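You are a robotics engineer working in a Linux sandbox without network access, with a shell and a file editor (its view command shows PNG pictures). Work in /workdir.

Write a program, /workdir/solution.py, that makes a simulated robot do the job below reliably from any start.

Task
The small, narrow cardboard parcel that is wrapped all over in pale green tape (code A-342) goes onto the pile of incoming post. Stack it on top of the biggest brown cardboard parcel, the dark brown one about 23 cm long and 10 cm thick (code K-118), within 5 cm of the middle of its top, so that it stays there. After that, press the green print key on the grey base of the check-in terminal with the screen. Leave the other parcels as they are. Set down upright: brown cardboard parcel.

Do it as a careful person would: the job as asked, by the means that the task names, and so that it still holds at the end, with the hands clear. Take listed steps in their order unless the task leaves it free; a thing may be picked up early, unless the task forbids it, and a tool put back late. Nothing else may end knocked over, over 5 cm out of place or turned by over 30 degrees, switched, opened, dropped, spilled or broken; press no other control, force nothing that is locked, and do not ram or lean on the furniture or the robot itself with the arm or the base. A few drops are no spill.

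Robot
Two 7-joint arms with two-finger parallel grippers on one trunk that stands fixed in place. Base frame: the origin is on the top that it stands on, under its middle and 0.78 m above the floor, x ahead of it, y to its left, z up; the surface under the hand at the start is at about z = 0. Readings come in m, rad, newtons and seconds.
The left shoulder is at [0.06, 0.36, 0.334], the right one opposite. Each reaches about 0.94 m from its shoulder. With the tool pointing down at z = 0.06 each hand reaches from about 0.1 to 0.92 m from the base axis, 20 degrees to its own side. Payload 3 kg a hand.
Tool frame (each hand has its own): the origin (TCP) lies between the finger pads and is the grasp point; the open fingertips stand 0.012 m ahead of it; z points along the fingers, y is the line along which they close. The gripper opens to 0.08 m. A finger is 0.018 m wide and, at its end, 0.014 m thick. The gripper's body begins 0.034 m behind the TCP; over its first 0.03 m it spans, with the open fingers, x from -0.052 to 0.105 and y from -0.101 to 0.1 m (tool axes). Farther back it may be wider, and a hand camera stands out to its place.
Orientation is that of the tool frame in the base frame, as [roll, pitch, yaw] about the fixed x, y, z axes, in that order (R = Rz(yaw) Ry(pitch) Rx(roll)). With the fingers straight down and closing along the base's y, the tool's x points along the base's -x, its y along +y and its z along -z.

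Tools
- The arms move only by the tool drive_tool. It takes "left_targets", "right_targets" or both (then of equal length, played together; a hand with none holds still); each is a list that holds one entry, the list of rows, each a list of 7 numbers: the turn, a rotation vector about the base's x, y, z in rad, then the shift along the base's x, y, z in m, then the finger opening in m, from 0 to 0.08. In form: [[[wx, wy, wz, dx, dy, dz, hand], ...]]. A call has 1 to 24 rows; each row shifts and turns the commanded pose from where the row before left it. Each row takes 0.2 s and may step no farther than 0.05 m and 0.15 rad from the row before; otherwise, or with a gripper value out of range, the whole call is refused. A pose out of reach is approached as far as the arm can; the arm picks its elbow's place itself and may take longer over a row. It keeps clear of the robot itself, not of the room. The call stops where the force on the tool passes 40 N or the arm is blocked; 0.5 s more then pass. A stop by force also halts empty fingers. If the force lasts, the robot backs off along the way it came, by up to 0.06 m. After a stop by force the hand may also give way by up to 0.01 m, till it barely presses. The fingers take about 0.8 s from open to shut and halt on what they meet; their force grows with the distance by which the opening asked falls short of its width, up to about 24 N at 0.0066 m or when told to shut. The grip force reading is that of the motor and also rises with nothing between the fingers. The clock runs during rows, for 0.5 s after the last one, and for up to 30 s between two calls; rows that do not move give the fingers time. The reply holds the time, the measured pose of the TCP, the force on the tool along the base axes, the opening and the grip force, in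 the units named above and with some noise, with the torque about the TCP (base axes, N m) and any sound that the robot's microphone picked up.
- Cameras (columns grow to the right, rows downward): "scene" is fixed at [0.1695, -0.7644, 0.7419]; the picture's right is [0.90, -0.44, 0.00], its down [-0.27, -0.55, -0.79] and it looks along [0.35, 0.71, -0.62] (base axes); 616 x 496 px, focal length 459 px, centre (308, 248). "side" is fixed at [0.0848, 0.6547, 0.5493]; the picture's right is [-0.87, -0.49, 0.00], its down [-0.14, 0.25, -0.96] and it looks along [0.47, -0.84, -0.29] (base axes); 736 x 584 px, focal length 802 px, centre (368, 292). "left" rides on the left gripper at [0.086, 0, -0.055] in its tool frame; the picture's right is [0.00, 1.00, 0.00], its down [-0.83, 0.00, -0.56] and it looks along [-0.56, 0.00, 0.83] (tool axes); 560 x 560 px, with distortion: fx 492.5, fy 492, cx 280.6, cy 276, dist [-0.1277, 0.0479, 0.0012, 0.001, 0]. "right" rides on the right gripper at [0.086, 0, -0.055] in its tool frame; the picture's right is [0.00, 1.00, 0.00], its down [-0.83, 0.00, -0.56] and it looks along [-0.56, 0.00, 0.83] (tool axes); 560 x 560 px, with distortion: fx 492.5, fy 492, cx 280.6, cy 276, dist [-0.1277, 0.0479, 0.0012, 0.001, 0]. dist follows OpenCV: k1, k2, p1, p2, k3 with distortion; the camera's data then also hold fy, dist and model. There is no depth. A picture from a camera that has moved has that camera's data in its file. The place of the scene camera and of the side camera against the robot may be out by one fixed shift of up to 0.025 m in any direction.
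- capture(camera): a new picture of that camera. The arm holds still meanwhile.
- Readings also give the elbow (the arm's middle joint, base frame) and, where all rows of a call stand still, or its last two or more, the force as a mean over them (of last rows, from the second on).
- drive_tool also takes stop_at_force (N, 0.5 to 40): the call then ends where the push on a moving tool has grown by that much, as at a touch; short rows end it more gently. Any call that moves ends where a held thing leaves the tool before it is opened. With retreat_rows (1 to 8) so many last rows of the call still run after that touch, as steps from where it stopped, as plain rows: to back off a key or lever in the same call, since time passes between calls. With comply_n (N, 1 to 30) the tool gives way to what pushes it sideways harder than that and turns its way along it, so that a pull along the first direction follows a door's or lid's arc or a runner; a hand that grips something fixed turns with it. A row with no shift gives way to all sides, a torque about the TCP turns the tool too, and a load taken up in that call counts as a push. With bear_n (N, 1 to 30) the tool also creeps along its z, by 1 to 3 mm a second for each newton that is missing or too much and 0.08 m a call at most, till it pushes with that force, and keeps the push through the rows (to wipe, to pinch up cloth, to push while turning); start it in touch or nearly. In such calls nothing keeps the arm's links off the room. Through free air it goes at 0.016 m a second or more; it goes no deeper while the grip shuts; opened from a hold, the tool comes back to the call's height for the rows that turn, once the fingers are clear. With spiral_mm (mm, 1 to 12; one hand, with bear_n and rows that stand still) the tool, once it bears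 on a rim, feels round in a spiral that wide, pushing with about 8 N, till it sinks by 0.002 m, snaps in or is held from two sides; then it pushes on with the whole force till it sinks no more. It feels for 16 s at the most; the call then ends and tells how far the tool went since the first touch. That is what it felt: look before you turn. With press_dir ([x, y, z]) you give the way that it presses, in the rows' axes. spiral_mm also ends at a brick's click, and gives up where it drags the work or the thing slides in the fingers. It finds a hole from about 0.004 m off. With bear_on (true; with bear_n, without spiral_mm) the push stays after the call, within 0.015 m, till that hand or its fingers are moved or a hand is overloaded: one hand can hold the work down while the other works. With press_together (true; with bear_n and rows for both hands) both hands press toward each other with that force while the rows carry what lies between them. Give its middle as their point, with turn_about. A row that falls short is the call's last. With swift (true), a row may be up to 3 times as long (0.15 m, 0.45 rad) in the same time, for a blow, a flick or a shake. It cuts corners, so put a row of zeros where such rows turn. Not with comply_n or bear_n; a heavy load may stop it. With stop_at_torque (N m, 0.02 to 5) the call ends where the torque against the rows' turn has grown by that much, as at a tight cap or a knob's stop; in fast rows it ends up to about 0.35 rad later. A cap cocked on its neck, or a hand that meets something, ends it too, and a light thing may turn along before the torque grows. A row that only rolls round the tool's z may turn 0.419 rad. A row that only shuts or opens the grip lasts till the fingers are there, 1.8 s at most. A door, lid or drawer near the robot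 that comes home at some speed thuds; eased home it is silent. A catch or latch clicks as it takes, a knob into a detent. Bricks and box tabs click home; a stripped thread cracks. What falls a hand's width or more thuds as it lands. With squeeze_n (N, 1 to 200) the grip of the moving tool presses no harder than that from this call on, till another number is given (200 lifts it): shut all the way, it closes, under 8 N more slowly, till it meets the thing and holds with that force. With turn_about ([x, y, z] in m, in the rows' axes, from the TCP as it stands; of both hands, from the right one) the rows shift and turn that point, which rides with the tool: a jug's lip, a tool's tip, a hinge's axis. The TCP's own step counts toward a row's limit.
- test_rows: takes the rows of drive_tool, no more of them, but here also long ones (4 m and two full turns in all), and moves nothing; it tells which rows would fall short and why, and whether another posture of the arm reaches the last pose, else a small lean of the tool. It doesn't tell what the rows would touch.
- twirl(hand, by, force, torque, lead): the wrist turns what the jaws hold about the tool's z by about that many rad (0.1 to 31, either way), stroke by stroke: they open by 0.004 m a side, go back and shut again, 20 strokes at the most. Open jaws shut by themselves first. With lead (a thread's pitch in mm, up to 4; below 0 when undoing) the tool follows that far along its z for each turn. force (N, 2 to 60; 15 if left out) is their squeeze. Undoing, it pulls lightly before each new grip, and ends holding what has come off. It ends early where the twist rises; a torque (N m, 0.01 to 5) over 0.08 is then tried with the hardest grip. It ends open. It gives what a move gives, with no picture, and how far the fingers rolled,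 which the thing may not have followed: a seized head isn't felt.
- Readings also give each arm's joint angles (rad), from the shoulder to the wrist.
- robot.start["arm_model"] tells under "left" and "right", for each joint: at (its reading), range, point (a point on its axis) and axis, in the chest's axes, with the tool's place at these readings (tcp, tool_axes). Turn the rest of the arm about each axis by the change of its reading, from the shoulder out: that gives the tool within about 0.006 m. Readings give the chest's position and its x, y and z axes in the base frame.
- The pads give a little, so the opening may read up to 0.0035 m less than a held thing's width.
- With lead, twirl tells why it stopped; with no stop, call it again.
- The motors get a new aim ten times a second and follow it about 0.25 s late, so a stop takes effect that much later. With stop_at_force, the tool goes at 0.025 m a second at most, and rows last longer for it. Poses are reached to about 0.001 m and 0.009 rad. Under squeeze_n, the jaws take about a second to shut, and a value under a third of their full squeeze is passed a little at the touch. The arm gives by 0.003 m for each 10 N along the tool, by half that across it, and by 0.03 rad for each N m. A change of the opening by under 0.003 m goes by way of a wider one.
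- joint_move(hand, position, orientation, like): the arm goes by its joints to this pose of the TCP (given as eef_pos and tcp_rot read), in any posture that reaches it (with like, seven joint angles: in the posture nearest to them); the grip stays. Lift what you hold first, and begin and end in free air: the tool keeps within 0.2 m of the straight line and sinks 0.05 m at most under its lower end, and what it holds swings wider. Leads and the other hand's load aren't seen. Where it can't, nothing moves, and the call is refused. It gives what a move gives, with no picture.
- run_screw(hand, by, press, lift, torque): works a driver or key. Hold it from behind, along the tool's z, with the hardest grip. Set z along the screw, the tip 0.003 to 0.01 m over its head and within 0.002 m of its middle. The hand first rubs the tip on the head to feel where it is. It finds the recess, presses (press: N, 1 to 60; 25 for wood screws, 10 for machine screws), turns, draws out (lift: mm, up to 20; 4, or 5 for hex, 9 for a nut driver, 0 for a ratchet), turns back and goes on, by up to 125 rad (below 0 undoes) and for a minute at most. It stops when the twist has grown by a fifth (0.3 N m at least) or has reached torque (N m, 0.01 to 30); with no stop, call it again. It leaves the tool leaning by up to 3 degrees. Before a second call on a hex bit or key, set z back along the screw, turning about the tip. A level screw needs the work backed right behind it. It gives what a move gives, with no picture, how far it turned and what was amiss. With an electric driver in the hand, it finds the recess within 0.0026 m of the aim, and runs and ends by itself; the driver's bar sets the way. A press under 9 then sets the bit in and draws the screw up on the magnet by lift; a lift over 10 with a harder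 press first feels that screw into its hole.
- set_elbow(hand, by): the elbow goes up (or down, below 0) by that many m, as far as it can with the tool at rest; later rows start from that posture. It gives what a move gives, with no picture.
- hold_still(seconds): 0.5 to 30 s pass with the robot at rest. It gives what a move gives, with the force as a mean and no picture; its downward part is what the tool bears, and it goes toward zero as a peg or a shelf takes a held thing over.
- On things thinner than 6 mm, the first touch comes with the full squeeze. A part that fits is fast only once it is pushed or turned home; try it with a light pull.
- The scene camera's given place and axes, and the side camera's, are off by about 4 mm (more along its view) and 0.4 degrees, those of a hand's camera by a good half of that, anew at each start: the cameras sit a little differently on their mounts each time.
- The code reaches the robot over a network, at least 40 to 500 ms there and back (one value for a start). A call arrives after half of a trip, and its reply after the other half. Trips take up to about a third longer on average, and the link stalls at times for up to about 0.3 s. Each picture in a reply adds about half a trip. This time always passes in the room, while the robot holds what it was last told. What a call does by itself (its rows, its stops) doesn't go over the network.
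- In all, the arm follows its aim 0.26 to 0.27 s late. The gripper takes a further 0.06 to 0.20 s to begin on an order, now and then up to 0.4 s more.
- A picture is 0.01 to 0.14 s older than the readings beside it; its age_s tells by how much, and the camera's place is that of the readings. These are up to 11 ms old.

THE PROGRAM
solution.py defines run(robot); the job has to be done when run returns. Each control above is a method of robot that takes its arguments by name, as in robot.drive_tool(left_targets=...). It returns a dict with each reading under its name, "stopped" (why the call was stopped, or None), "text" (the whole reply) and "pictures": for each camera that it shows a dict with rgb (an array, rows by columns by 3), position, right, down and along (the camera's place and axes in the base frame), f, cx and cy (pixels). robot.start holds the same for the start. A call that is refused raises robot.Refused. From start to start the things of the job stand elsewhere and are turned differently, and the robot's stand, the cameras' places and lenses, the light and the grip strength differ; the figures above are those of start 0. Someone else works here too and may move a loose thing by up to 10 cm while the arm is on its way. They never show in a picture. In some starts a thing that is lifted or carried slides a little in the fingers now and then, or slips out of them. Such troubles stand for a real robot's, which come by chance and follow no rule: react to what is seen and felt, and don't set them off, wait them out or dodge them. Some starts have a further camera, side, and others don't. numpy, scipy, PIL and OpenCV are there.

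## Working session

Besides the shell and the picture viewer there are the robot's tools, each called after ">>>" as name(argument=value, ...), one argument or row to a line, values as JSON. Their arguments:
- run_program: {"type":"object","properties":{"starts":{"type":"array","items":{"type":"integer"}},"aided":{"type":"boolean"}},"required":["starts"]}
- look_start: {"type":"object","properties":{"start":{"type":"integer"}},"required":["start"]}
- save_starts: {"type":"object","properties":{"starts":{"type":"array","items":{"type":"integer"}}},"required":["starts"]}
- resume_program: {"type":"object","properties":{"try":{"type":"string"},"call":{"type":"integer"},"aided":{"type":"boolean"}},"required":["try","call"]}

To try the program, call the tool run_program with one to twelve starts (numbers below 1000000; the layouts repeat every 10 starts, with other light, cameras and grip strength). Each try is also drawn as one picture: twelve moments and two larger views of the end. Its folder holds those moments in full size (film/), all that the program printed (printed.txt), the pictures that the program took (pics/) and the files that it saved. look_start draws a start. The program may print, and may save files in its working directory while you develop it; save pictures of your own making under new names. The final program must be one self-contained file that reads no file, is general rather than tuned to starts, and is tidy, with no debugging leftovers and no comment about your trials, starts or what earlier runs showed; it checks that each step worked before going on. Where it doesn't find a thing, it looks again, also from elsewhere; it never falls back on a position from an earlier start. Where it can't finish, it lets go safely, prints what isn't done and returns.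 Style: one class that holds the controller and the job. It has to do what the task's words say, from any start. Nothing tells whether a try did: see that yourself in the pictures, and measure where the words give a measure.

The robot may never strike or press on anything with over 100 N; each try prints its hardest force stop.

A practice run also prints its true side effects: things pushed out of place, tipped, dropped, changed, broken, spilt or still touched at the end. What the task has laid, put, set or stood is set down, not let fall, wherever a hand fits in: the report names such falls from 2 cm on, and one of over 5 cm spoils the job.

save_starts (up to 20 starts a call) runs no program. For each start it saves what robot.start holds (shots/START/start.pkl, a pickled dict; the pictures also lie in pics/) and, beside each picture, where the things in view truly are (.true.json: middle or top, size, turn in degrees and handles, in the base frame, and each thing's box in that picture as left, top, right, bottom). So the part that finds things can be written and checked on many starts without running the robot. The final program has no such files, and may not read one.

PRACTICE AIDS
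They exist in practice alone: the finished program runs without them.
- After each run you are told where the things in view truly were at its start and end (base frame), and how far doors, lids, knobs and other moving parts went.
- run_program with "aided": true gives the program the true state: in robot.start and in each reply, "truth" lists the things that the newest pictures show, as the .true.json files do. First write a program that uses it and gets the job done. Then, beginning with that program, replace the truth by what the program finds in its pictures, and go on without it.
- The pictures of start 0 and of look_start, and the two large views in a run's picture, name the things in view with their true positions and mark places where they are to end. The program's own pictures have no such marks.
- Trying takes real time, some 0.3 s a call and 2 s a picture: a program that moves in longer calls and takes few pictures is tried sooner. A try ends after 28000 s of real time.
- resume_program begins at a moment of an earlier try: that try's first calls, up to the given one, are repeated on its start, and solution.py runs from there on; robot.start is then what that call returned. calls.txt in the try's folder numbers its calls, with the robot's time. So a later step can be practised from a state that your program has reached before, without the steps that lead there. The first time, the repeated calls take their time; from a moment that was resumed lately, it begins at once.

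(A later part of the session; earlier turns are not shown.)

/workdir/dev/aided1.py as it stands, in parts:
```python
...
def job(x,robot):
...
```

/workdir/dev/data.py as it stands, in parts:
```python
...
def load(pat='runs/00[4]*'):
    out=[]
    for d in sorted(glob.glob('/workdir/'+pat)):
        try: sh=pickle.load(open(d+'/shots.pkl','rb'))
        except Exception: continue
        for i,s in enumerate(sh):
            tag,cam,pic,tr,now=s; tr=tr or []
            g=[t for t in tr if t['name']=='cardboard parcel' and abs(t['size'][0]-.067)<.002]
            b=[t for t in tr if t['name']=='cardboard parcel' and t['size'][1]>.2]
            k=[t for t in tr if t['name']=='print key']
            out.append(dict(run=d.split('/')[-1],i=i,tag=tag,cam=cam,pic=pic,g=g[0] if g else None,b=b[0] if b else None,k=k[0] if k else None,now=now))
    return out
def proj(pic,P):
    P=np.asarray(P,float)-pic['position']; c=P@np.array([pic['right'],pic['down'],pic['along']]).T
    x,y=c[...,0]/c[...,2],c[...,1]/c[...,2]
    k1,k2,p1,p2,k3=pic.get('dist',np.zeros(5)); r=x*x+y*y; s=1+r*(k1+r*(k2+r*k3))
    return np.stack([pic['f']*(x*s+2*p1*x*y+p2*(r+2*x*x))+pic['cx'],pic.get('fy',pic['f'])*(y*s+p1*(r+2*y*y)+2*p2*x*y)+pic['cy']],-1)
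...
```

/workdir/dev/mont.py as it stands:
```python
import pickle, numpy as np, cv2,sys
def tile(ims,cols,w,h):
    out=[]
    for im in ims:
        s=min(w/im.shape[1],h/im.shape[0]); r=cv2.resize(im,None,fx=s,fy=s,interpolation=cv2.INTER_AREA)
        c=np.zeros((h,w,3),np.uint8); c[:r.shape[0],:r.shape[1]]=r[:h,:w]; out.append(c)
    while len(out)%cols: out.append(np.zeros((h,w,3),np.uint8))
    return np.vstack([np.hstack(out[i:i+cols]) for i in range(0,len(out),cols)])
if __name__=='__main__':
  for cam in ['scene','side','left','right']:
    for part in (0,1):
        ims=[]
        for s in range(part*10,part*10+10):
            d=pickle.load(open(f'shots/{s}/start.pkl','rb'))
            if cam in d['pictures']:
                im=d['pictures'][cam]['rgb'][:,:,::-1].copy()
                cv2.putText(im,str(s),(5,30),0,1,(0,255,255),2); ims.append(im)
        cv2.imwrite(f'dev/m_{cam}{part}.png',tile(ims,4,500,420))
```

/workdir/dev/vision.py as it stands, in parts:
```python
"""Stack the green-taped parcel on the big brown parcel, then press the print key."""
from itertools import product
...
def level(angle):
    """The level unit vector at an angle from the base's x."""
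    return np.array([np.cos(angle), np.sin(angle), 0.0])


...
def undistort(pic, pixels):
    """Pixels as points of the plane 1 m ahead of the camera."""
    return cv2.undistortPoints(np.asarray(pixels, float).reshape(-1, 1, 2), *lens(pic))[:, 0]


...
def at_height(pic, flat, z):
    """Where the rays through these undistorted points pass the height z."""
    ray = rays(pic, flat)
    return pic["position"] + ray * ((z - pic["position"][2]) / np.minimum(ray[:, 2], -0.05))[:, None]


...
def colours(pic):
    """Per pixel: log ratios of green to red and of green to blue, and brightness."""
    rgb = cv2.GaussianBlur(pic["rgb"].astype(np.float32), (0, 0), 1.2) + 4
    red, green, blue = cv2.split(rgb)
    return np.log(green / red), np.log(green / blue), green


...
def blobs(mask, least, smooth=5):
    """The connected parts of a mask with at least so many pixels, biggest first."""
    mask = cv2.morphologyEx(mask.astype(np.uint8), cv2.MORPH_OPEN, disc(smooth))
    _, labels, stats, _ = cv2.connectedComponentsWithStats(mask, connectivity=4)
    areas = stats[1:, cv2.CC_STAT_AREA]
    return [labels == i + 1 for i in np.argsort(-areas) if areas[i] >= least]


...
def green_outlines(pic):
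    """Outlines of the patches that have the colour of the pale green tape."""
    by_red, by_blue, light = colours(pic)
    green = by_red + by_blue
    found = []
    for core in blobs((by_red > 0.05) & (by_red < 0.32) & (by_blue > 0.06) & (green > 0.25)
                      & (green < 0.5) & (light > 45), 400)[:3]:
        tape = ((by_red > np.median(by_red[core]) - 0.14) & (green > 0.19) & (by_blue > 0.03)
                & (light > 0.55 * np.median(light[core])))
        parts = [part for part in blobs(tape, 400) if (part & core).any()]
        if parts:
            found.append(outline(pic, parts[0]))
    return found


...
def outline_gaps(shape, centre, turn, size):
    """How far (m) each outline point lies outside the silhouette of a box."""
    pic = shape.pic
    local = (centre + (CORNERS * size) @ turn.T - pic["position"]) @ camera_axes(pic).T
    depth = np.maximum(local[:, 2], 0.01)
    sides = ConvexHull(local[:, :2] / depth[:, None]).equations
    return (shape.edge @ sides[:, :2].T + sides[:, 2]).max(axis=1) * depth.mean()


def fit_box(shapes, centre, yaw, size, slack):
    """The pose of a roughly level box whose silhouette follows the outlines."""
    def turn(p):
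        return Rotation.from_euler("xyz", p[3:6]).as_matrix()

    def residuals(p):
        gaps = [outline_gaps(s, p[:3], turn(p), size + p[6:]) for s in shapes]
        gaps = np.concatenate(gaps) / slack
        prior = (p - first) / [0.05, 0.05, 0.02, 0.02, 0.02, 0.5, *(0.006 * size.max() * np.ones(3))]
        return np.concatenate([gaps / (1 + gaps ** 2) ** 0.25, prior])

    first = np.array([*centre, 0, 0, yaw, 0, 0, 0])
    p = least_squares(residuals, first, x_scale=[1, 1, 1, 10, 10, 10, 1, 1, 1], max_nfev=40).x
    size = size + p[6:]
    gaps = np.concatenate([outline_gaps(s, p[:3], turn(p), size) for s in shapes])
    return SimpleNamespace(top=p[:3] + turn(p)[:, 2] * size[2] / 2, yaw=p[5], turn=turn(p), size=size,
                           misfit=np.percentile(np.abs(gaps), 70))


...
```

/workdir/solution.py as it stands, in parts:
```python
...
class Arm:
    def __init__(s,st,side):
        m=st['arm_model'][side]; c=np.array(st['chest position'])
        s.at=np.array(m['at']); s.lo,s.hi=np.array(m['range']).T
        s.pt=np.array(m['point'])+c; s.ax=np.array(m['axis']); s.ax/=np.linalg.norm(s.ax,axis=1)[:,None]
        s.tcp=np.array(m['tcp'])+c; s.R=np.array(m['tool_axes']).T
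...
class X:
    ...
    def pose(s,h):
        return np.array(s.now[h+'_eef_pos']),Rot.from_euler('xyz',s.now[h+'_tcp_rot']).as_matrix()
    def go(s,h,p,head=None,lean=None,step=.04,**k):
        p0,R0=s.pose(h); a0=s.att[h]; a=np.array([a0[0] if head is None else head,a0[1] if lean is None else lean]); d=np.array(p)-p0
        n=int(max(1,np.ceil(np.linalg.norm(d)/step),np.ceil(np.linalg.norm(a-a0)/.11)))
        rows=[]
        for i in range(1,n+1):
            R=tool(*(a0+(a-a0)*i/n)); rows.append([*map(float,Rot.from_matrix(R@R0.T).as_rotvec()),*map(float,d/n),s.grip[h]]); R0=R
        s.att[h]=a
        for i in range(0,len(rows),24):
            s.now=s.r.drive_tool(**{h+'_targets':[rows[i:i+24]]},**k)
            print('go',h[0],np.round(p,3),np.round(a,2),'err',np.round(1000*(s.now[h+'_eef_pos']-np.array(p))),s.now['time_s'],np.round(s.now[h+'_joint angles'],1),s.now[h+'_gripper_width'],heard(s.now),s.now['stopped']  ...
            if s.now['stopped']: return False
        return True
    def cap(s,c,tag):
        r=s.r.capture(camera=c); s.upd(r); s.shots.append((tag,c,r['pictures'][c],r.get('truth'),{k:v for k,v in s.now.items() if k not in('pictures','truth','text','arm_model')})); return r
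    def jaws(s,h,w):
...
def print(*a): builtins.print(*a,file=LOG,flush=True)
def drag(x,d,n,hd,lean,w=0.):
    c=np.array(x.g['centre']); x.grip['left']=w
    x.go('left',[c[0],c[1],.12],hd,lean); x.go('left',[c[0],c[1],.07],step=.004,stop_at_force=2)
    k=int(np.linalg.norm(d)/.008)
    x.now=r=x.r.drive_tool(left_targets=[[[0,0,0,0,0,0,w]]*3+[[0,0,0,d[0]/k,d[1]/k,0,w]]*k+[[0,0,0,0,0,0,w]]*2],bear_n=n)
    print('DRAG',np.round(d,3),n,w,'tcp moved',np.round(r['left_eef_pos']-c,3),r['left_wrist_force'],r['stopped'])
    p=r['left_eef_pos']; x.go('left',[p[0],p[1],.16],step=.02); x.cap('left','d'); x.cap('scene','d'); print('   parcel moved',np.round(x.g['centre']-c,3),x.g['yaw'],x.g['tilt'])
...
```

View /workdir/dev/v.png

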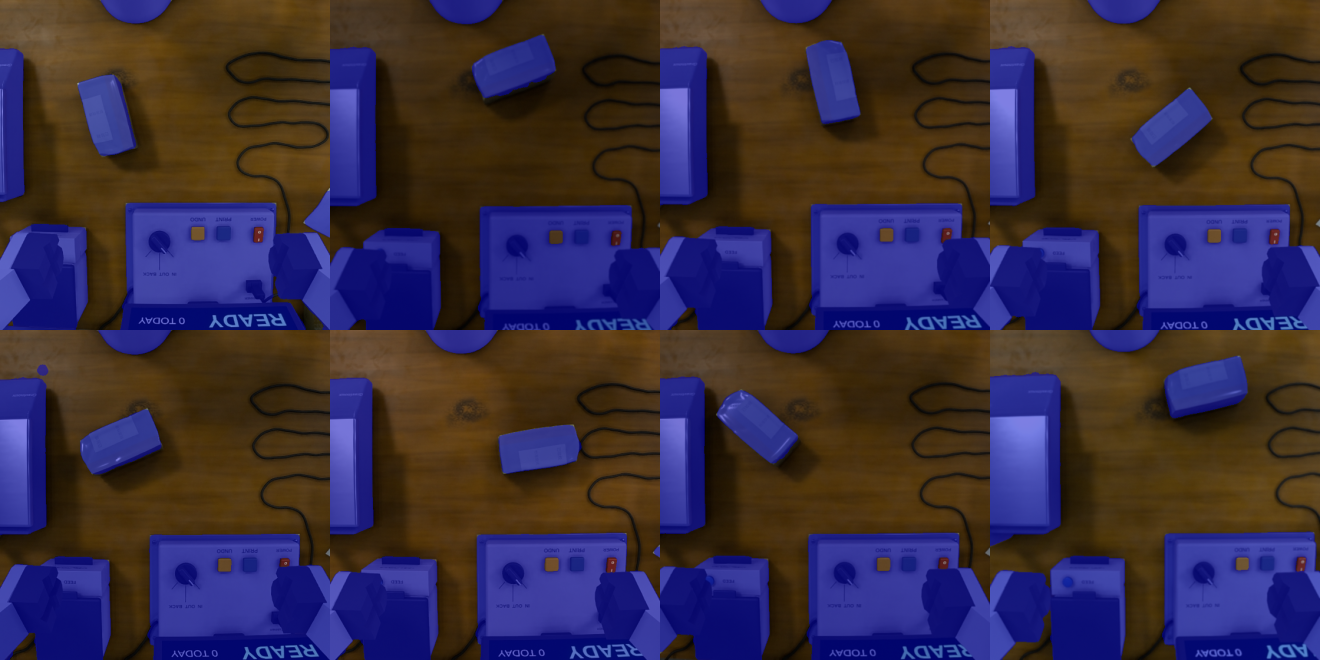

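```bash
cd /workdir && cat > dev/job.py <<'E'
"""Stack the green-taped parcel on the big brown parcel, then press the print key."""
from itertools import product
from types import SimpleNamespace

import cv2
import numpy as np
from numpy.linalg import norm
from scipy.optimize import least_squares
from scipy.spatial import ConvexHull
from scipy.spatial.transform import Rotation

UP = np.array([0.0, 0.0, 1.0])
CORNERS = np.array(list(product((-0.5, 0.5), repeat=3)))

# The things: length, width and height in m.
GREEN = np.array([0.135, 0.067, 0.071])
GREEN_CAP = np.array([0.133, 0.065, 0.010])     # its top, where the tape looks palest
BROWN = np.array([0.228, 0.163, 0.080])
KEY_SIDE = 0.023

# The robot. A pose is x, y, z of the TCP, the heading that the hand's camera faces,
# and the lean of the fingers toward that heading.
OTHER = {"left": "right", "right": "left"}
SHOULDER = {"left": np.array([0.06, 0.36]), "right": np.array([0.06, -0.36])}
MID_WRIST = {"left": -np.pi / 4, "right": np.pi / 4}    # middle of the wrist's turn, from the arm's line
OPEN, SHUT = 0.08, 0.0
FINGERTIP = 0.012
HAND_UNDERSIDE = np.array([[x, y, -0.034] for x in (-0.04, 0, 0.04) for y in (-0.1, -0.06, 0.06, 0.1)]
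                          + [[x, y, -0.034] for x in (0.08, 0.105) for y in (-0.03, 0, 0.03)])
PARK = {"left": np.array([0.42, 0.25, 0.50, 0.0, -0.2]), "right": np.array([0.33, -0.78, 0.55, 1.3, 0.0])}
GATE = {"left": np.array([0.35, -0.04, 0.42]), "right": np.array([0.40, -0.36, 0.46])}
SHARED_SPOT = np.array([0.32, -0.24, 0.0])              # both hands can grasp here, at any heading
LOOKOUTS = {
    "right": np.array([[0.42, -0.30, 0.47, 0.0, -0.55], [0.34, -0.14, 0.50, 0.3, -0.55],
                       [0.38, -0.48, 0.52, 0.0, -0.55], [0.48, -0.22, 0.50, 0.0, -0.30]]),
    "left": np.array([[0.45, 0.17, 0.50, 0.0, -0.20], [0.42, 0.30, 0.55, 0.0, -0.45],
                      [0.34, 0.04, 0.52, -0.3, -0.55], [0.45, 0.42, 0.55, 0.0, -0.20]]),
}


# ---------------------------------------------------------------- geometry

def level(angle):
    """The level unit vector at an angle from the base's x."""
    return np.array([np.cos(angle), np.sin(angle), 0.0])


def wrap(angle, period=2 * np.pi):
    return (angle + period / 2) % period - period / 2


def pose_at(point, heading, lean):
    return np.array([*point, heading, lean], float)


def shifted(pose, shift):
    return pose + np.array([*shift, 0.0, 0.0])


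def attitude(pose):
    return Rotation.from_euler("ZY", [pose[3], np.pi - pose[4]])


def backed_off(pose, distance, toward_camera=0.0):
    """The pose drawn back along the fingers."""
    return shifted(pose, attitude(pose).apply([toward_camera, 0.0, -distance]))


def box_corners(box, size):
    """The corners of a box of this size that hangs from the top of a fitted box."""
    return box.top + ((CORNERS - UP / 2) * size) @ box.turn.T


def apart(one, other):
    """How far the ends of two sightings of a parcel lie from each other, seen from above."""
    return norm((one.top - other.top)[:2]) + abs(wrap(one.yaw - other.yaw, np.pi)) * one.size[0] / 2


def camera_axes(pic):
    return np.array([pic["right"], pic["down"], pic["along"]], float)


def lens(pic):
    matrix = np.array([[pic["f"], 0, pic["cx"]], [0, pic.get("fy", pic["f"]), pic["cy"]], [0, 0, 1.0]])
    return matrix, np.array(pic.get("dist", np.zeros(5)), float)


def undistort(pic, pixels):
    """Pixels as points of the plane 1 m ahead of the camera."""
    return cv2.undistortPoints(np.asarray(pixels, float).reshape(-1, 1, 2), *lens(pic))[:, 0]


def rays(pic, flat):
    return np.column_stack([flat, np.ones(len(flat))]) @ camera_axes(pic)


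def at_height(pic, flat, z):
    """Where the rays through these undistorted points pass the height z."""
    ray = rays(pic, flat)
    return pic["position"] + ray * ((z - pic["position"][2]) / np.minimum(ray[:, 2], -0.05))[:, None]


def to_pixels(pic, points):
    local = (np.reshape(points, (-1, 3)) - pic["position"]) @ camera_axes(pic).T
    local[:, 2] = np.maximum(local[:, 2], 0.01)
    pixels = cv2.projectPoints(local, np.zeros(3), np.zeros(3), *lens(pic))[0][:, 0]
    return np.clip(np.round(pixels), -5000, 5000).astype(np.int32)


def crossing(sightings):
    """The point nearest to the rays of these sightings, and how far the worst ray passes from it."""
    across = [np.eye(3) - np.outer(s.ray, s.ray) / (s.ray @ s.ray) for s in sightings]
    weights = [a * s.side ** 2 for a, s in zip(across, sightings)]
    point = np.linalg.solve(sum(weights), sum(w @ s.eye for w, s in zip(weights, sightings)))
    return point, max(norm(a @ (point - s.eye)) for a, s in zip(across, sightings))


# ------------------------------------------------------------------ vision

def colours(pic):
    """Per pixel: log ratios of green to red and of green to blue, and brightness."""
    rgb = cv2.GaussianBlur(pic["rgb"].astype(np.float32), (0, 0), 1.2) + 4
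    red, green, blue = cv2.split(rgb)
    return np.log(green / red), np.log(green / blue), green


def disc(size):
    return cv2.getStructuringElement(cv2.MORPH_ELLIPSE, (size, size))


def blobs(mask, least, smooth=5):
    """The connected parts of a mask with at least so many pixels, biggest first."""
    mask = cv2.morphologyEx(mask.astype(np.uint8), cv2.MORPH_OPEN, disc(smooth))
    _, labels, stats, _ = cv2.connectedComponentsWithStats(mask, connectivity=4)
    areas = stats[1:, cv2.CC_STAT_AREA]
    return [labels == i + 1 for i in np.argsort(-areas) if areas[i] >= least]


def filled_hull(pic, pixels):
    mask = np.zeros(pic["rgb"].shape[:2], np.uint8)
    return cv2.fillConvexPoly(mask, cv2.convexHull(pixels), 1) > 0


def outline(pic, blob):
    """A blob's outer contour, undistorted; its edge leaves out the stretches that the frame cuts."""
    contours, _ = cv2.findContours(blob.astype(np.uint8), cv2.RETR_EXTERNAL, cv2.CHAIN_APPROX_NONE)
    pixels = max(contours, key=len)[:, 0]
    pixels = pixels[::max(1, len(pixels) // 160)]
    inside = np.all((pixels > 2) & (pixels < np.array(blob.shape[::-1]) - 3), axis=1)
    flat = undistort(pic, pixels)
    return SimpleNamespace(pic=pic, flat=flat, edge=flat[inside], share=inside.mean())


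def green_outlines(pic):
    """Outlines of the patches that have the colour of the pale green tape."""
    by_red, by_blue, light = colours(pic)
    green = by_red + by_blue
    found = []
    for core in blobs((by_red > 0.05) & (by_red < 0.32) & (by_blue > 0.06) & (green > 0.25)
                      & (green < 0.5) & (light > 45), 400)[:3]:
        tape = ((by_red > np.median(by_red[core]) - 0.14) & (green > 0.19) & (by_blue > 0.03)
                & (light > 0.55 * np.median(light[core])))
        parts = [part for part in blobs(tape, 400) if (part & core).any()]
        if parts:
            found.append(outline(pic, parts[0]))
    return [shape for shape in found if shape.share > 0.6]


def brown_outlines(pic, hidden=None):
    """Outlines of the patches of dark brown cardboard, biggest first, without the box at the hidden corners."""
    by_red, by_blue, light = colours(pic)
    warmth = (by_blue - by_red) / 2
    card = (warmth > 0.06) & (warmth < 0.42) & (by_red + by_blue > 0.1) & (by_red < 0.08) & (light < 100)
    card = cv2.morphologyEx(card.astype(np.uint8), cv2.MORPH_CLOSE, disc(5)) > 0
    if hidden is not None:
        card &= ~filled_hull(pic, to_pixels(pic, hidden))
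    found = [outline(pic, filled_hull(pic, cv2.findNonZero(part.astype(np.uint8))))
             for part in blobs(card, 3000, smooth=7)[:3]]
    return [shape for shape in found if shape.share > 0.6]


def outline_gaps(shape, centre, turn, size):
    """How far (m) each outline point lies outside the silhouette of a box."""
    pic = shape.pic
    local = (centre + (CORNERS * size) @ turn.T - pic["position"]) @ camera_axes(pic).T
    depth = np.maximum(local[:, 2], 0.01)
    sides = ConvexHull(local[:, :2] / depth[:, None]).equations
    return (shape.edge @ sides[:, :2].T + sides[:, 2]).max(axis=1) * depth.mean()


def fit_box(shapes, guess, size, slack, height_slack=0.02):
    """The pose of a roughly level box whose silhouette follows the outlines."""
    def turn(p):
        return Rotation.from_euler("xyz", p[3:6]).as_matrix()

    def gaps(p):
        return np.concatenate([outline_gaps(s, p[:3], turn(p), size + p[6:]) for s in shapes])

    def residuals(p):
        misses = gaps(p) / slack
        return np.concatenate([misses / (1 + misses ** 2) ** 0.25, (p - first) / spread])

    first = np.array([*(guess.top - UP * size[2] / 2), 0, 0, guess.yaw, 0, 0, 0])
    spread = np.array([0.05, 0.05, height_slack, 0.02, 0.02, 0.5, *np.full(3, 0.006 * size[0])])
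    p = least_squares(residuals, first, x_scale=[1, 1, 1, 10, 10, 10, 1, 1, 1], max_nfev=40).x
    return SimpleNamespace(top=p[:3] + turn(p)[:, 2] * (size[2] + p[8]) / 2, yaw=p[5], turn=turn(p),
                           size=size + p[6:], misfit=np.percentile(np.abs(gaps(p)), 70), shapes=shapes)


def rough_box(shape, size, height=None):
    """A first top and yaw for a level box; without a height, from the outline's apparent size."""
    def spread(z):
        points = at_height(shape.pic, shape.flat, z)[:, :2].astype(np.float32)
        middle, sides, angle = cv2.minAreaRect(points)
        return middle, sides, np.radians(angle + 90 * (sides[1] > sides[0]))

    if height is None:
        eye = shape.pic["position"][2]
        scale = np.sqrt(size[0] * size[1] / max(np.prod(spread(0.0)[1]), 1e-6))
        height = np.clip(eye * (1 - scale), 0.0, eye - 0.05)
    middle, _, yaw = spread(height)
    return SimpleNamespace(top=np.array([*middle, height]), yaw=yaw)


def best_box(boxes, tolerance):
    return min((box for box in boxes if box.misfit < tolerance), key=lambda box: box.misfit, default=None)


def see_green(pic):
    """The green parcel, if the picture shows it standing upright."""
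    boxes = []
    for shape in green_outlines(pic):
        box = fit_box([shape], rough_box(shape, GREEN_CAP), GREEN_CAP, 0.0015)
        if abs(box.top[2] - GREEN[2]) < 0.04:           # it stands on the desk, so its height is known
            box = fit_box([shape], rough_box(shape, GREEN_CAP, GREEN[2]), GREEN_CAP, 0.0015, 0.0001)
        if 0.05 < box.top[2] < 0.4:
            boxes.append(box)
    return best_box(boxes, 0.004)


def see_brown(pic, hidden=None, guess=None):
    """The big brown parcel, if the picture shows it."""
    for shape in brown_outlines(pic, hidden):
        first = rough_box(shape, BROWN, guess.top[2] if guess else None)
        box = fit_box([shape], first, BROWN, 0.003, 0.001 if guess else 0.02)
        if box.misfit < 0.008 and 0.05 < box.top[2] < 0.4:
            return box
    return None


def bare_desk(pic, parcel):
    """The picture with a mask of where it shows the wood of the desk or the green parcel."""
    by_red, by_blue, _ = colours(pic)
    bare = (by_blue - by_red > 0.5) | filled_hull(pic, to_pixels(pic, box_corners(parcel, GREEN + 0.02)))
    return SimpleNamespace(pic=pic, bare=cv2.morphologyEx(bare.astype(np.uint8), cv2.MORPH_CLOSE, disc(5)) > 0)


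def clutter(desk, points):
    """The share of the points behind which something else than bare desk was seen; unseen ones count half."""
    columns, rows = to_pixels(desk.pic, points).T
    seen = (rows >= 0) & (rows < desk.bare.shape[0]) & (columns >= 0) & (columns < desk.bare.shape[1])
    return (np.sum(~desk.bare[rows[seen], columns[seen]]) + np.sum(~seen) / 2) / len(points)


def key_sightings(pic):
    """Rays to the dull green patches that stand on a grey ground, biggest first."""
    by_red, by_blue, light = colours(pic)
    green = by_red + by_blue
    found = []
    for patch in blobs((by_red > 0.2) & (green > 0.36) & (by_blue > 0.0) & (light > 25), 120, smooth=3):
        near, far = (cv2.dilate(patch.astype(np.uint8), disc(size)) > 0 for size in (9, 21))
        ring = far & ~near
        grey = (np.abs(green[ring]) < 0.2) & (light[ring] > np.median(light[patch]))
        if grey.mean() > 0.55 and outline(pic, patch).share == 1:
            rows, columns = np.nonzero(patch)
            ray = rays(pic, undistort(pic, [[columns.mean(), rows.mean()]]))[0]
            side = np.sqrt(patch.sum()) / pic["f"]
            eye = np.array(pic["position"], float)
            found.append(SimpleNamespace(eye=eye, ray=ray, side=side, point=eye + ray * KEY_SIDE / side))
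    return found


# ----------------------------------------------------------------- the job

class ParcelJob:
    """Drives the two arms and does the job. A step that can't be done raises RuntimeError."""

    def __init__(self, robot):
        self.robot = robot
        self.now = robot.start                          # the newest readings
        self.opening = {hand: OPEN for hand in OTHER}
        self.aim, self.aim_attitude = {}, {}            # what each hand was last told
        for hand in OTHER:
            self.aim_at_rest(hand, 0.0)
        self.brown = None
        self.desk = None
        self.failed_grasps = []
        self.aim_correction = {hand: 0.0 for hand in OTHER}     # along the closing line, learnt by touch

    # ---- moving

    def measured(self, hand):
        return np.array(self.now[hand + "_eef_pos"]), Rotation.from_euler("xyz", self.now[hand + "_tcp_rot"])

    def aim_at_rest(self, hand, near_heading):
        """Take the pose where the hand stands as its aim, as the robot does after a stop."""
        point, turn = self.measured(hand)
        _, across, ahead = turn.as_matrix().T
        heading = near_heading + wrap(np.arctan2(-across[0], across[1]) - near_heading)
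        self.aim[hand] = pose_at(point, heading, np.arctan2(ahead @ level(heading), -ahead[2]))
        self.aim_attitude[hand] = turn

    def path(self, hand, goals, step, turn):
        """Poses from the hand's aim through the goals, at most a step and a turn apart."""
        poses = [self.aim[hand]]
        for goal in goals:
            way = goal - poses[-1]
            count = int(np.ceil(max(norm(way[:3]) / step, norm(way[3:]) / turn, 0.1)))
            poses.extend(np.linspace(poses[-1], goal, count + 1)[1:])
        return poses[1:]

    def rows(self, hand, poses, turn):
        point, facing = self.aim[hand][:3], self.aim_attitude[hand]
        rows = []
        for pose in poses:
            twist = (attitude(pose) * facing.inv()).as_rotvec()
            parts = int(norm(twist) / turn) + 1
            rows += [[*(twist / parts).tolist(), *((pose[:3] - point) / parts).tolist(), self.opening[hand]]] * parts
            point, facing = pose[:3], attitude(pose)
        return rows

    def drive(self, hand, rows, **options):
        self.now = self.robot.drive_tool(**{hand + "_targets": [rows]}, **options)

    def move(self, hand, *goals, step=0.04, **guard):
        """Move in straight lines through the goals; tells whether the hand got there."""
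        poses = self.path(hand, goals, step, 0.11)
        for first in range(0, len(poses), 20):
            stretch = poses[first:first + 20]
            self.drive(hand, self.rows(hand, stretch, 0.145), **guard)
            end = stretch[-1]
            self.aim[hand], self.aim_attitude[hand] = end, attitude(end)
            point, turn = self.measured(hand)
            if self.now["stopped"] or norm(point - end[:3]) > 0.008 or (turn * attitude(end).inv()).magnitude() > 0.05:
                self.aim_at_rest(hand, end[3])
                return False
        return True

    def feel(self, hand, goal, force):
        """Move slowly toward the goal; tells whether the hand met something on the way."""
        self.move(hand, goal, step=0.005, stop_at_force=force)
        return "force" in (self.now["stopped"] or "")

    def reaches(self, hand, *goals):
        rows = self.rows(hand, self.path(hand, goals, 1.0, 0.8), 0.9)
        try:
            return "every row is in reach" in self.robot.test_rows(**{hand + "_targets": [rows]})["text"]
        except self.robot.Refused:
            return False

    def route(self, hand, goal):
        """The way to a pose through free air: by the hand's gate, if it is far and one end is low."""
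        here = self.aim[hand]
        far = norm((goal - here)[:3]) > 0.18 or abs(goal[3] - here[3]) > 0.9
        if far and min(here[2], goal[2]) < 0.36:
            return [pose_at(GATE[hand], (here[3] + goal[3]) / 2, 0.0), goal]
        return [goal]

    def travel(self, hand, goal):
        return self.move(hand, *self.route(hand, goal))

    def park(self, hand):
        """Take the hand out of the other one's way."""
        for _ in range(3):
            if norm((self.aim[hand] - PARK[hand])[:3]) < 0.03 or self.travel(hand, PARK[hand]):
                return
        raise RuntimeError(f"the {hand} hand can't get out of the way")

    def set_fingers(self, hand, opening):
        self.opening[hand] = opening
        self.drive(hand, [[0.0] * 6 + [opening]])
        if self.now["stopped"]:
            self.aim_at_rest(hand, self.aim[hand][3])

    def holds(self, hand):
        return self.opening[hand] == SHUT and 0.05 < self.now[hand + "_gripper_width"] < 0.078

    def withdraw(self, hand):
        """Open the fingers and draw them back, clear of what stood between them."""
        if not self.holds(hand):
            self.move(hand, backed_off(self.aim[hand], 0.04), step=0.015)
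        if self.opening[hand] != OPEN:
            self.set_fingers(hand, OPEN)
        self.move(hand, backed_off(self.aim[hand], 0.06), step=0.015)
        self.move(hand, backed_off(self.aim[hand], 0.06, 0.03))

    # ---- looking

    def look(self, hand):
        return self.robot.capture(camera=hand)["pictures"][hand]

    def look_around(self, *hands):
        """Pictures from one lookout after another, each with the hand that took it."""
        for hand in hands:
            for number, lookout in enumerate(LOOKOUTS[hand]):
                if number or self.aim[OTHER[hand]][2] < 0.4 or abs(self.aim[OTHER[hand]][1] - lookout[1]) < 0.33:
                    self.park(OTHER[hand])
                self.travel(hand, lookout)
                yield hand, self.look(hand)

    def view_pile(self, top):
        """Two pictures of the pile from above, side by side."""
        pics = []
        for side in (0.055, -0.055):
            self.travel("left", pose_at(top + [-0.16, side, 0.26], 0.0, -0.2))
            pics.append(self.look("left"))
        return pics

    def measure_brown(self, pics, hidden=None):
        """The brown parcel from two pictures, whose rays give its height too."""
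        boxes = [box for box in (see_brown(pic, hidden) for pic in pics) if box]
        if len(boxes) < 2:
            return None
        return best_box([fit_box([box.shapes[0] for box in boxes], boxes[0], BROWN, 0.003)], 0.008)

    def find_brown(self):
        for _, pic in self.look_around("left"):
            rough = see_brown(pic)
            brown = rough and self.measure_brown(self.view_pile(rough.top))
            if brown:
                return brown
        raise RuntimeError("the big brown parcel isn't to be seen")

    def find_green(self):
        for _, pic in self.look_around("right", "left"):
            parcel = see_green(pic)
            if parcel:
                self.desk = bare_desk(pic, parcel)
                return parcel
        raise RuntimeError("the green parcel isn't to be seen standing upright")

    # ---- picking up

    def grasp_pose(self, parcel, grasp):
        """The pose in which the fingers stand astride the parcel."""
        heading = grasp.heading + wrap(parcel.yaw - grasp.heading, np.pi)
        depth = 0.026 - 0.028 * abs(grasp.lean)
        point = (parcel.top - depth * UP + grasp.offset * level(heading)
                 + self.aim_correction[grasp.hand] * level(heading + np.pi / 2))
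        return pose_at(point, heading, grasp.lean)

    def grasps(self, parcel):
        """All ways to grasp the parcel, best first. Those that aren't direct serve only to shift it."""
        found = []
        for hand, flip, lean, offset in product(OTHER, (0, np.pi), (0, -0.3, 0.3, -0.5, 0.5), (0, -0.025, 0.025, -0.05, 0.05)):
            away = parcel.top[:2] - SHOULDER[hand]
            line = np.arctan2(away[1], away[0])
            middle = line + MID_WRIST[hand]
            grasp = SimpleNamespace(hand=hand, heading=middle + wrap(parcel.yaw + flip - middle), lean=lean,
                                    offset=offset, direct=hand == "left" and offset == 0 and abs(lean) < 0.4)
            pose = self.grasp_pose(parcel, grasp)
            crowded = clutter(self.desk, pose[:3] + attitude(pose).apply(HAND_UNDERSIDE))
            failures = sum(norm((pose - failed) * [20, 20, 0, 1, 2]) < 0.45 for failed in self.failed_grasps)
            grasp.cost = (3 * (not grasp.direct) + 3 * abs(lean) + 40 * abs(offset) + 0.3 * abs(grasp.heading - line)
                          + 12 * crowded + 2.5 * failures)
            found.append(grasp)
        return sorted(found, key=lambda grasp: grasp.cost)

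    def choose_grasp(self, parcel):
        """The best grasp that the arm reaches, with a little to spare."""
        for grasp in self.grasps(parcel):
            self.park(OTHER[grasp.hand])
            pose = self.grasp_pose(parcel, grasp)
            way = self.route(grasp.hand, backed_off(pose, 0.15, 0.03))
            spare = [shifted(pose, 0.007 * level(angle)) for angle in np.arange(4) * np.pi / 2]
            if self.reaches(grasp.hand, *way, backed_off(pose, 0.06), pose, *spare, shifted(pose, 0.06 * UP)):
                return grasp
        raise RuntimeError("no hand can grasp the green parcel where it stands")

    def close_in(self, parcel):
        """Bring a hand right over the parcel, following it if it is moved. Gives the grasp and the parcel."""
        for _ in range(12):
            grasp = self.choose_grasp(parcel)
            hand = grasp.hand
            self.travel(hand, backed_off(self.grasp_pose(parcel, grasp), 0.15, 0.03))
            seen = see_green(self.look(hand))
            if seen and apart(seen, parcel) < 0.015:
                parcel = seen
                self.move(hand, backed_off(self.grasp_pose(parcel, grasp), 0.06), step=0.025)
                seen = see_green(self.look(hand))
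                if seen and apart(seen, parcel) < 0.008:
                    return grasp, seen
                self.move(hand, backed_off(self.aim[hand], 0.09, 0.03))
                seen = see_green(self.look(hand))
            parcel = seen or self.find_green()
        raise RuntimeError("the green parcel doesn't stay where it is seen")

    def pick(self, parcel):
        """Grasp the parcel. Gives the grasp, or None with the hand clear again."""
        grasp, parcel = self.close_in(parcel)
        hand, pose = grasp.hand, self.grasp_pose(parcel, grasp)
        self.move(hand, backed_off(pose, 0.055))
        torque = np.array(self.now[hand + "_ft_torque"])
        touched = self.feel(hand, pose, 5.0)
        if norm((self.aim[hand] - pose)[:3]) < 0.008:
            self.set_fingers(hand, SHUT)
            if self.holds(hand):
                grasp.hang = self.aim[hand][2] - (parcel.top[2] - GREEN[2])
                return grasp
        elif touched and abs(self.aim[hand][2] - FINGERTIP - parcel.top[2]) < 0.008:
            # A fingertip came down on the parcel's edge: the torque tells which one.
            roll = (self.now[hand + "_ft_torque"] - torque) @ level(pose[3])
            self.aim_correction[hand] += 0.004 * np.sign(roll)
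        self.failed_grasps.append(pose)
        self.withdraw(hand)
        return None

    # ---- setting down

    def set_down(self, hand, height):
        """Lower the parcel till it bears, with the TCP at about this height, and let go there."""
        here = self.aim[hand]
        bears = self.feel(hand, shifted(here, (height - 0.035 - here[2]) * UP), 3.0)
        if bears or not self.holds(hand):
            self.withdraw(hand)
        return bears

    def free_spot(self):
        """The barest place on the desk near the spot that both hands reach well."""
        patch = np.array([radius * level(angle) for radius in (0.03, 0.06, 0.085) for angle in np.arange(12) * np.pi / 6])
        spots = [SHARED_SPOT + [x, y, 0.0] for x, y in product(np.linspace(-0.06, 0.06, 7), repeat=2)]
        return min(spots, key=lambda spot: norm(spot - SHARED_SPOT) + clutter(self.desk, spot + patch))

    def put_on_desk(self, grasp):
        """Carry the parcel to a free place where it is easier to grasp."""
        hand, here = grasp.hand, self.aim[grasp.hand]
        point = self.free_spot() + grasp.offset * level(here[3]) + (grasp.hang + 0.02) * UP
        over = pose_at([*point[:2], max(point[2], here[2] + 0.02)], here[3], here[4])
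        if self.move(hand, shifted(here, 0.02 * UP), step=0.01):
            self.move(hand, over, pose_at(point, here[3], here[4]), step=0.02)
        if not self.set_down(hand, grasp.hang) and self.holds(hand):
            raise RuntimeError("the green parcel can't be set down on the desk")

    def watch_brown(self, grasp):
        """Look with the right hand whether the brown parcel is still under the held one."""
        held = SimpleNamespace(top=self.aim["left"][:3] + (GREEN[2] - grasp.hang + 0.01) * UP,
                               turn=Rotation.from_euler("z", self.aim["left"][3]).as_matrix())
        self.travel("right", pose_at(self.brown.top + [-0.13, -0.37, 0.24], 1.2, 0.1))
        seen = see_brown(self.look("right"), box_corners(held, GREEN + 0.03), self.brown)
        moved = seen is not None and norm((seen.top - self.brown.top)[:2]) > 0.025
        if moved:
            self.brown = seen
        return moved

    def put_on_pile(self, grasp):
        """Carry the parcel over the brown one and set it down. Tells whether it was set down there."""
        def over():
            # A wrist that leans ahead is turned aside, away from what stands behind the pile.
            heading = wrap(self.brown.yaw, np.pi) - (np.pi / 2 if grasp.lean < 0 else 0.0)
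            return pose_at(self.brown.top + (grasp.hang + 0.035) * UP, heading, grasp.lean)

        here = self.aim["left"]
        way = [shifted(here, 0.04 * UP)]
        if norm((over() - here)[:3]) > 0.15:
            way = [shifted(here, 0.08 * UP), pose_at([*GATE["left"][:2], over()[2] + 0.01], here[3], here[4])]
        arrived = self.move("left", way[0], step=0.02) and self.move("left", *way[1:], over(), step=0.03)
        for _ in range(4):
            if not (arrived and self.holds("left") and self.watch_brown(grasp)):
                break
            arrived = self.move("left", over(), step=0.03)
        if not self.holds("left"):
            self.withdraw("left")
            return False
        if not arrived:
            raise RuntimeError("the left hand can't get over the brown parcel")
        bears = self.set_down("left", self.brown.top[2] + grasp.hang)
        if self.holds("left"):
            raise RuntimeError("nothing bears the green parcel where the brown one was seen")
        return bears

    def look_at_stack(self):
        """The green parcel as seen on the pile, or None; the brown one is measured anew."""
        pics = self.view_pile(self.brown.top)
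        boxes = [box for box in map(see_green, pics) if box]
        if not boxes:
            return None
        parcel = fit_box([box.shapes[0] for box in boxes], boxes[0], GREEN_CAP, 0.0015)
        self.brown = self.measure_brown(pics, box_corners(parcel, GREEN + 0.01)) or self.brown
        return parcel

    def is_stacked(self, parcel, within):
        gap = parcel.top - GREEN[2] * UP - self.brown.top
        return norm(gap[:2]) < within and abs(gap[2]) < 0.03

    def stack(self):
        self.brown = self.find_brown()
        parcel = None
        for _ in range(10):
            grasp = self.pick(parcel or self.find_green())
            parcel = None
            if grasp and not grasp.direct:
                self.put_on_desk(grasp)
            elif grasp and self.put_on_pile(grasp):
                parcel = self.look_at_stack()
                if parcel and self.is_stacked(parcel, 0.035):
                    return
        raise RuntimeError("the green parcel didn't come to stand on the brown one")

    # ---- the key

    def find_key(self):
        """The middle of the print key's top, from views that come ever nearer."""
        for _, pic in self.look_around("right"):
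            for first in key_sightings(pic):
                sightings, point = [first], first.point
                for view in ([-0.10, -0.05, 0.28], [-0.03, 0.01, 0.11]):
                    self.travel("right", pose_at(point + view, 0.0, 0.0))
                    options = [(*crossing(sightings + [s]), s) for s in key_sightings(self.look("right"))]
                    point, miss, sighting = min(options, key=lambda option: option[1], default=(None, 1.0, None))
                    if miss > 0.012 or norm(sighting.point - point) > 0.06:
                        break
                    sightings.append(sighting)
                else:
                    return point
        raise RuntimeError("the green print key isn't to be seen")

    def press_key(self):
        for _ in range(3):
            key = self.find_key()
            self.set_fingers("right", SHUT)
            over = pose_at(key + (FINGERTIP + 0.015) * UP, 0.0, 0.0)
            clicked = False
            if self.move("right", shifted(over, 0.02 * UP), over, step=0.02):
                self.drive("right", [[0.0] * 6 + [SHUT]] * 16, bear_n=5.0)
                clicked = "click" in self.now["text"]
                self.aim_at_rest("right", 0.0)
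            self.move("right", shifted(over, 0.02 * UP), shifted(over, [-0.04, 0.0, 0.14]), step=0.025)
            self.set_fingers("right", OPEN)
            if clicked:
                return
        raise RuntimeError("the print key didn't click")

    # ---- the whole

    def let_go(self):
        """Set down what a hand still holds, and take both hands out of the way."""
        for hand in OTHER:
            if self.holds(hand):
                self.set_down(hand, GREEN[2] / 2)
        for hand in sorted(OTHER, key=lambda hand: self.aim[hand][2]):
            if not self.holds(hand):
                self.travel(hand, PARK[hand])

    def run(self):
        to_do = ["stack the green parcel on the brown one", "press the print key"]
        try:
            self.stack()
            to_do.pop(0)
            self.press_key()
            self.travel("right", LOOKOUTS["right"][0])
            print("Done: the green parcel stands on the brown one and the print key was pressed.")
        except (RuntimeError, self.robot.Refused) as trouble:
            print(f"Not done: {'; '.join(to_do)} ({trouble}).")
            self.let_go()


def run(robot):
    ParcelJob(robot).run()
E
cat > dev/wrap.py <<'E'


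# ======================= development wrapper =======================
import pickle as _pk, sys as _sys, traceback as _tb
_LOG=[]
def L(*a): _LOG.append(' '.join(str(x) for x in a))
def _f(v,n=3): return '('+' '.join(('%.'+str(n)+'f')%x for x in v)+')'
def _caller():
    f=_sys._getframe(2); names=[]
    while f and len(names)<3:
        n=f.f_code.co_name
        if n not in('move','travel','drive','feel','look','<genexpr>','<listcomp>'): names.append(n)
        f=f.f_back
    return names[0]
_T={}
def _truth(r):
    for t in r.get('truth') or []:
        k=None
        if t['name']=='cardboard parcel' and abs(t['size'][0]-.067)<.002: k='g'
        if t['name']=='cardboard parcel' and t['size'][1]>.2: k='b'
        if t['name']=='print key': k='k'
        if k:
            o=_T.get(k)
            if not o or norm(np.subtract(t['centre'],o['centre']))>.004 or abs(t['yaw']-o['yaw'])>2 or abs(t['tilt']-o['tilt'])>2: L('  TRUE',k,t['centre'],t['yaw'],t['tilt'])
            _T[k]=t
def _err(b,k):
    if b is None: return 'NONE'
    s='%s %.0f misfit %.1f'%(_f(b.top),np.degrees(b.yaw),b.misfit*1e3)
    if k in _T:
        t=_T[k]; h=np.radians(t['yaw']+90); d=b.top-t['centre']-UP*(.0355 if k=='g' else .042)
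        s+=' ERR along %.1f lat %.1f z %.1f yaw %.1f'%(1e3*d@level(h),1e3*d@level(h+np.pi/2),1e3*d[2],np.degrees(wrap(b.yaw-h,np.pi)))
    return s
_sg,_sb=see_green,see_brown
def see_green(*a,**k):
    b=_sg(*a,**k); L('  see_green',_err(b,'g')); return b
def see_brown(*a,**k):
    b=_sb(*a,**k); L('  see_brown',_err(b,'b')); return b
class Dev(ParcelJob):
    shots=[]; ntest=0
    def drive(s,hand,rows,**o):
        super().drive(hand,rows,**o); n=s.now
        heard=[l for l in n['text'].split('\n') if 'heard' in l]
        L('%5.1f'%n['time_s'],_caller(),hand[0],len(rows),_f(n[hand+'_eef_pos']),'w %.4f'%n[hand+'_gripper_width'],'F',_f(n[hand+'_wrist_force'],1),'T',_f(n[hand+'_ft_torque'],2),'q',_f(n[hand+'_joint angles'],1),*heard,('STOP '+n['stopped'][:110]) if n['stopped'] else '')
    def move(s,hand,*g,**k):
        ok=super().move(hand,*g,**k)
        if not ok: L('  SHORT of',_f(g[-1]),'at',_f(s.aim[hand]), '' if s.now['stopped'] else [l[:200] for l in s.now['text'].split('\n') if 'short' in l])
        return ok
    def look(s,hand):
        r=s.robot.capture(camera=hand); tag=_caller(); L('  look',hand[0],tag,'#%d'%len(s.shots)); _truth(r)
        s.shots.append((tag,hand,r['pictures'][hand],r.get('truth'),{k:v for k,v in s.now.items() if k not in('pictures','truth','text','arm_model')}))
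        return r['pictures'][hand]
    def reaches(s,*a): s.ntest+=1; return super().reaches(*a)
    def choose_grasp(s,p):
        s.ntest=0; g=super().choose_grasp(p); L('  GRASP',{k:(round(float(v),2) if not isinstance(v,str) else v) for k,v in vars(g).items()} if g else None,'tests',s.ntest); return g
    def measure_brown(s,*a,**k):
        b=super().measure_brown(*a,**k); L('  measure_brown',_err(b,'b')); return b
    def look_at_stack(s):
        b=super().look_at_stack(); L('  look_at_stack',_err(b,'g')); return b
    def find_key(s):
        k=super().find_key(); L('  key',_f(k),'ERR '+_f(1e3*(k-_T['k']['centre']-UP*.005),1) if 'k' in _T else ''); return k
def run(robot):
    _LOG.clear(); _T.clear(); Dev.shots=[]; _truth(robot.start)
    try: Dev(robot).run()
    except Exception: L(_tb.format_exc()); print(_tb.format_exc()[-400:])
    finally:
        open('log.txt','w').write('\n'.join(_LOG)+'\n'); _pk.dump(Dev.shots,open('shots.pkl','wb'))
E
cat > dev/mk.sh <<'E'
#!/bin/bash
cd /workdir; cat dev/job.py dev/wrap.py "$@" > solution.py; python3 -c "import solution"
E
chmod +x dev/mk.sh; dev/mk.sh
cat > dev/tv3.py <<'E'
import sys,time; sys.path.insert(0,'dev'); sys.path.insert(0,'.')
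from data import *; import solution as S
from solution import *
D=load('runs/004*')
for s in D:
    S._T.clear()
    if s['g']: S._T['g']=s['g']
    if s['b']: S._T['b']=s['b']
    if s['tag'] in('pile','watch','over','after'):
        hid=None; guess=None
        if s['tag'] in('over','after') and s['g']:
            hid=box_corners(SimpleNamespace(top=np.array(s['g']['centre'])+UP*.045,turn=Rotation.from_euler('z',np.radians(s['g']['yaw']+90)).as_matrix()),GREEN+.03)
        if s['cam']=='right': guess=SimpleNamespace(top=np.array(s['b']['centre'])+UP*.042)
        print(s['run'][-1],s['tag'],s['cam'][0],S._err(S._sb(s['pic'],hid,guess),'b'))
    if s['tag'] in('survey','hover','close','after') and s['run'][-1] in '245' : print('      ',s['tag'],s['cam'][0],'G',S._err(S._sg(s['pic']),'g'))
E
python3 dev/tv3.py | cut -c1-130
```

```text
0 pile l (0.603 0.172 0.241) 166 misfit 1.1 ERR along -3.0 lat -5.5 z 3.0 yaw 0.9
0 pile l (0.603 0.178 0.239) 165 misfit 2.9 ERR along -3.7 lat -0.1 z 0.6 yaw 0.1
1 pile l (0.602 0.224 0.247) 165 misfit 0.8 ERR along -4.0 lat -4.6 z 8.7 yaw -0.1
1 pile l (0.602 0.226 0.250) 165 misfit 0.7 ERR along -5.0 lat -2.2 z 12.0 yaw 0.3
       survey r G (0.255 -0.289 0.071) 12 misfit 0.9 ERR along 4.5 lat -2.8 z -0.5 yaw 0.3
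2 pile l (0.601 0.226 0.246) 165 misfit 0.8 ERR along -6.1 lat -2.3 z 7.8 yaw 0.2
2 pile l (0.601 0.228 0.249) 166 misfit 0.8 ERR along -6.5 lat -0.7 z 10.9 yaw 0.6
       hover l G (0.254 -0.291 0.071) 13 misfit 1.0 ERR along 5.8 lat -1.2 z -0.2 yaw 0.5
       close l G (0.256 -0.290 0.071) 12 misfit 1.1 ERR along 3.7 lat -1.4 z -0.6 yaw 0.4
       survey r G (0.339 -0.274 0.071) 130 misfit 0.9 ERR along 1.5 lat -2.9 z -0.4 yaw 0.8
4 pile l (0.600 0.228 0.244) 165 misfit 0.8 ERR along -6.9 lat -1.1 z 5.9 yaw 0.1
4 pile l (0.601 0.230 0.248) 166 misfit 1.0 ERR along -6.9 lat 1.5 z 9.6 yaw 0.8
       hover l G (0.341 -0.268 0.071) 130 misfit 0.9 ERR along -1.3 lat 2.9 z -0.6 yaw 0.7
       close l G (0.341 -0.269 0.070) 129 misfit 1.0 ERR along -0.8 lat 2.4 z -1.2 yaw 0.4
4 watch r (0.277 0.068 0.239) 113 misfit 7.8 ERR along -277.2 lat -239.0 z 0.7 yaw -52.0
4 over r (0.275 0.075 0.238) 113 misfit 7.7 ERR along -281.5 lat -233.1 z 0.4 yaw -51.8
4 after l NONE
       after l G (0.598 0.226 0.310) 163 misfit 0.9 ERR along -8.5 lat -1.4 z 1.8 yaw 1.1
4 after r NONE
       after r G NONE
       survey r G (0.311 -0.381 0.071) 113 misfit 0.9 ERR along 0.9 lat -3.0 z -0.6 yaw -0.1
5 pile l (0.599 0.225 0.242) 165 misfit 0.7 ERR along -7.0 lat -3.4 z 4.0 yaw 0.1
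5 pile l (0.599 0.227 0.245) 165 misfit 1.1 ERR along -7.6 lat -2.1 z 7.1 yaw 0.5
       hover l G (0.312 -0.375 0.071) 113 misfit 0.9 ERR along -4.4 lat 0.5 z -0.7 yaw 0.0
       close l G (0.312 -0.375 0.070) 113 misfit 1.0 ERR along -3.7 lat 0.5 z -1.2 yaw -0.2
5 watch r NONE
5 over r NONE
5 after l NONE
       after l G (0.597 0.226 0.311) 163 misfit 1.0 ERR along -8.9 lat -2.9 z 1.8 yaw 0.9
5 after r (0.280 0.066 0.239) 113 misfit 5.6 ERR along -274.6 lat -239.8 z 0.8 yaw -51.9
       after r G (0.612 0.235 0.303) 160 misfit 1.4 ERR along 2.4 lat 10.5 z -6.1 yaw -2.3
6 pile l (0.597 0.227 0.241) 165 misfit 0.8 ERR along -9.3 lat -2.7 z 2.5 yaw -0.1
6 pile l (0.597 0.229 0.243) 166 misfit 1.2 ERR along -9.8 lat -0.7 z 5.4 yaw 0.6
6 watch r NONE
6 over r (0.602 0.214 0.233) 168 misfit 4.6 ERR along -1.4 lat -13.6 z -5.3 yaw 2.7
6 after l NONE
6 after r (0.596 0.201 0.225) 169 misfit 4.1 ERR along -4.1 lat -28.2 z -12.6 yaw 4.4
7 pile l (0.601 0.225 0.248) 165 misfit 0.9 ERR along -4.9 lat -3.6 z 10.5 yaw 0.4
7 pile l (0.602 0.226 0.252) 166 misfit 1.1 ERR along -4.9 lat -2.1 z 13.8 yaw 0.9
8 pile l (0.600 0.274 0.247) 165 misfit 0.8 ERR along -5.4 lat -5.1 z 9.4 yaw 0.1
8 pile l (0.601 0.275 0.251) 166 misfit 1.1 ERR along -4.8 lat -3.8 z 12.6 yaw 1.2
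```

```bash
cd /workdir && cat > dev/tv4.py <<'E'
import sys,time; sys.path.insert(0,'dev'); sys.path.insert(0,'.')
from data import *; import solution as S
from solution import *
D=load('runs/004*'); ims=[]
for s in D:
    if s['tag'] in('watch','over','after'):
        hid=None
        if s['tag'] in('over','after') and s['g']:
            hid=box_corners(SimpleNamespace(top=np.array(s['g']['centre'])+UP*.045,turn=Rotation.from_euler('z',np.radians(s['g']['yaw']+90)).as_matrix()),GREEN+.03)
        pic=s['pic']; im=np.clip(pic['rgb'][:,:,::-1]*1.4,0,255).astype(np.uint8)
        for o in brown_outlines(pic,hid):
            for u in to_pixels(pic,pic['position']+rays(pic,o.edge)): cv2.circle(im,tuple(map(int,u)),2,(0,0,255),-1)
        if hid is not None: cv2.polylines(im,[cv2.convexHull(to_pixels(pic,hid))],True,(255,0,0),1)
        bx=box_corners(SimpleNamespace(top=np.array(s['b']['centre'])+UP*.042,turn=Rotation.from_euler('z',np.radians(s['b']['yaw']+90)).as_matrix()),BROWN)
        cv2.polylines(im,[cv2.convexHull(to_pixels(pic,bx))],True,(0,255,0),1)
        ims.append(im)
cv2.imwrite('dev/v.png',tile(ims,4,400,400))
E
python3 dev/tv4.py
```

```text
(no output)
```

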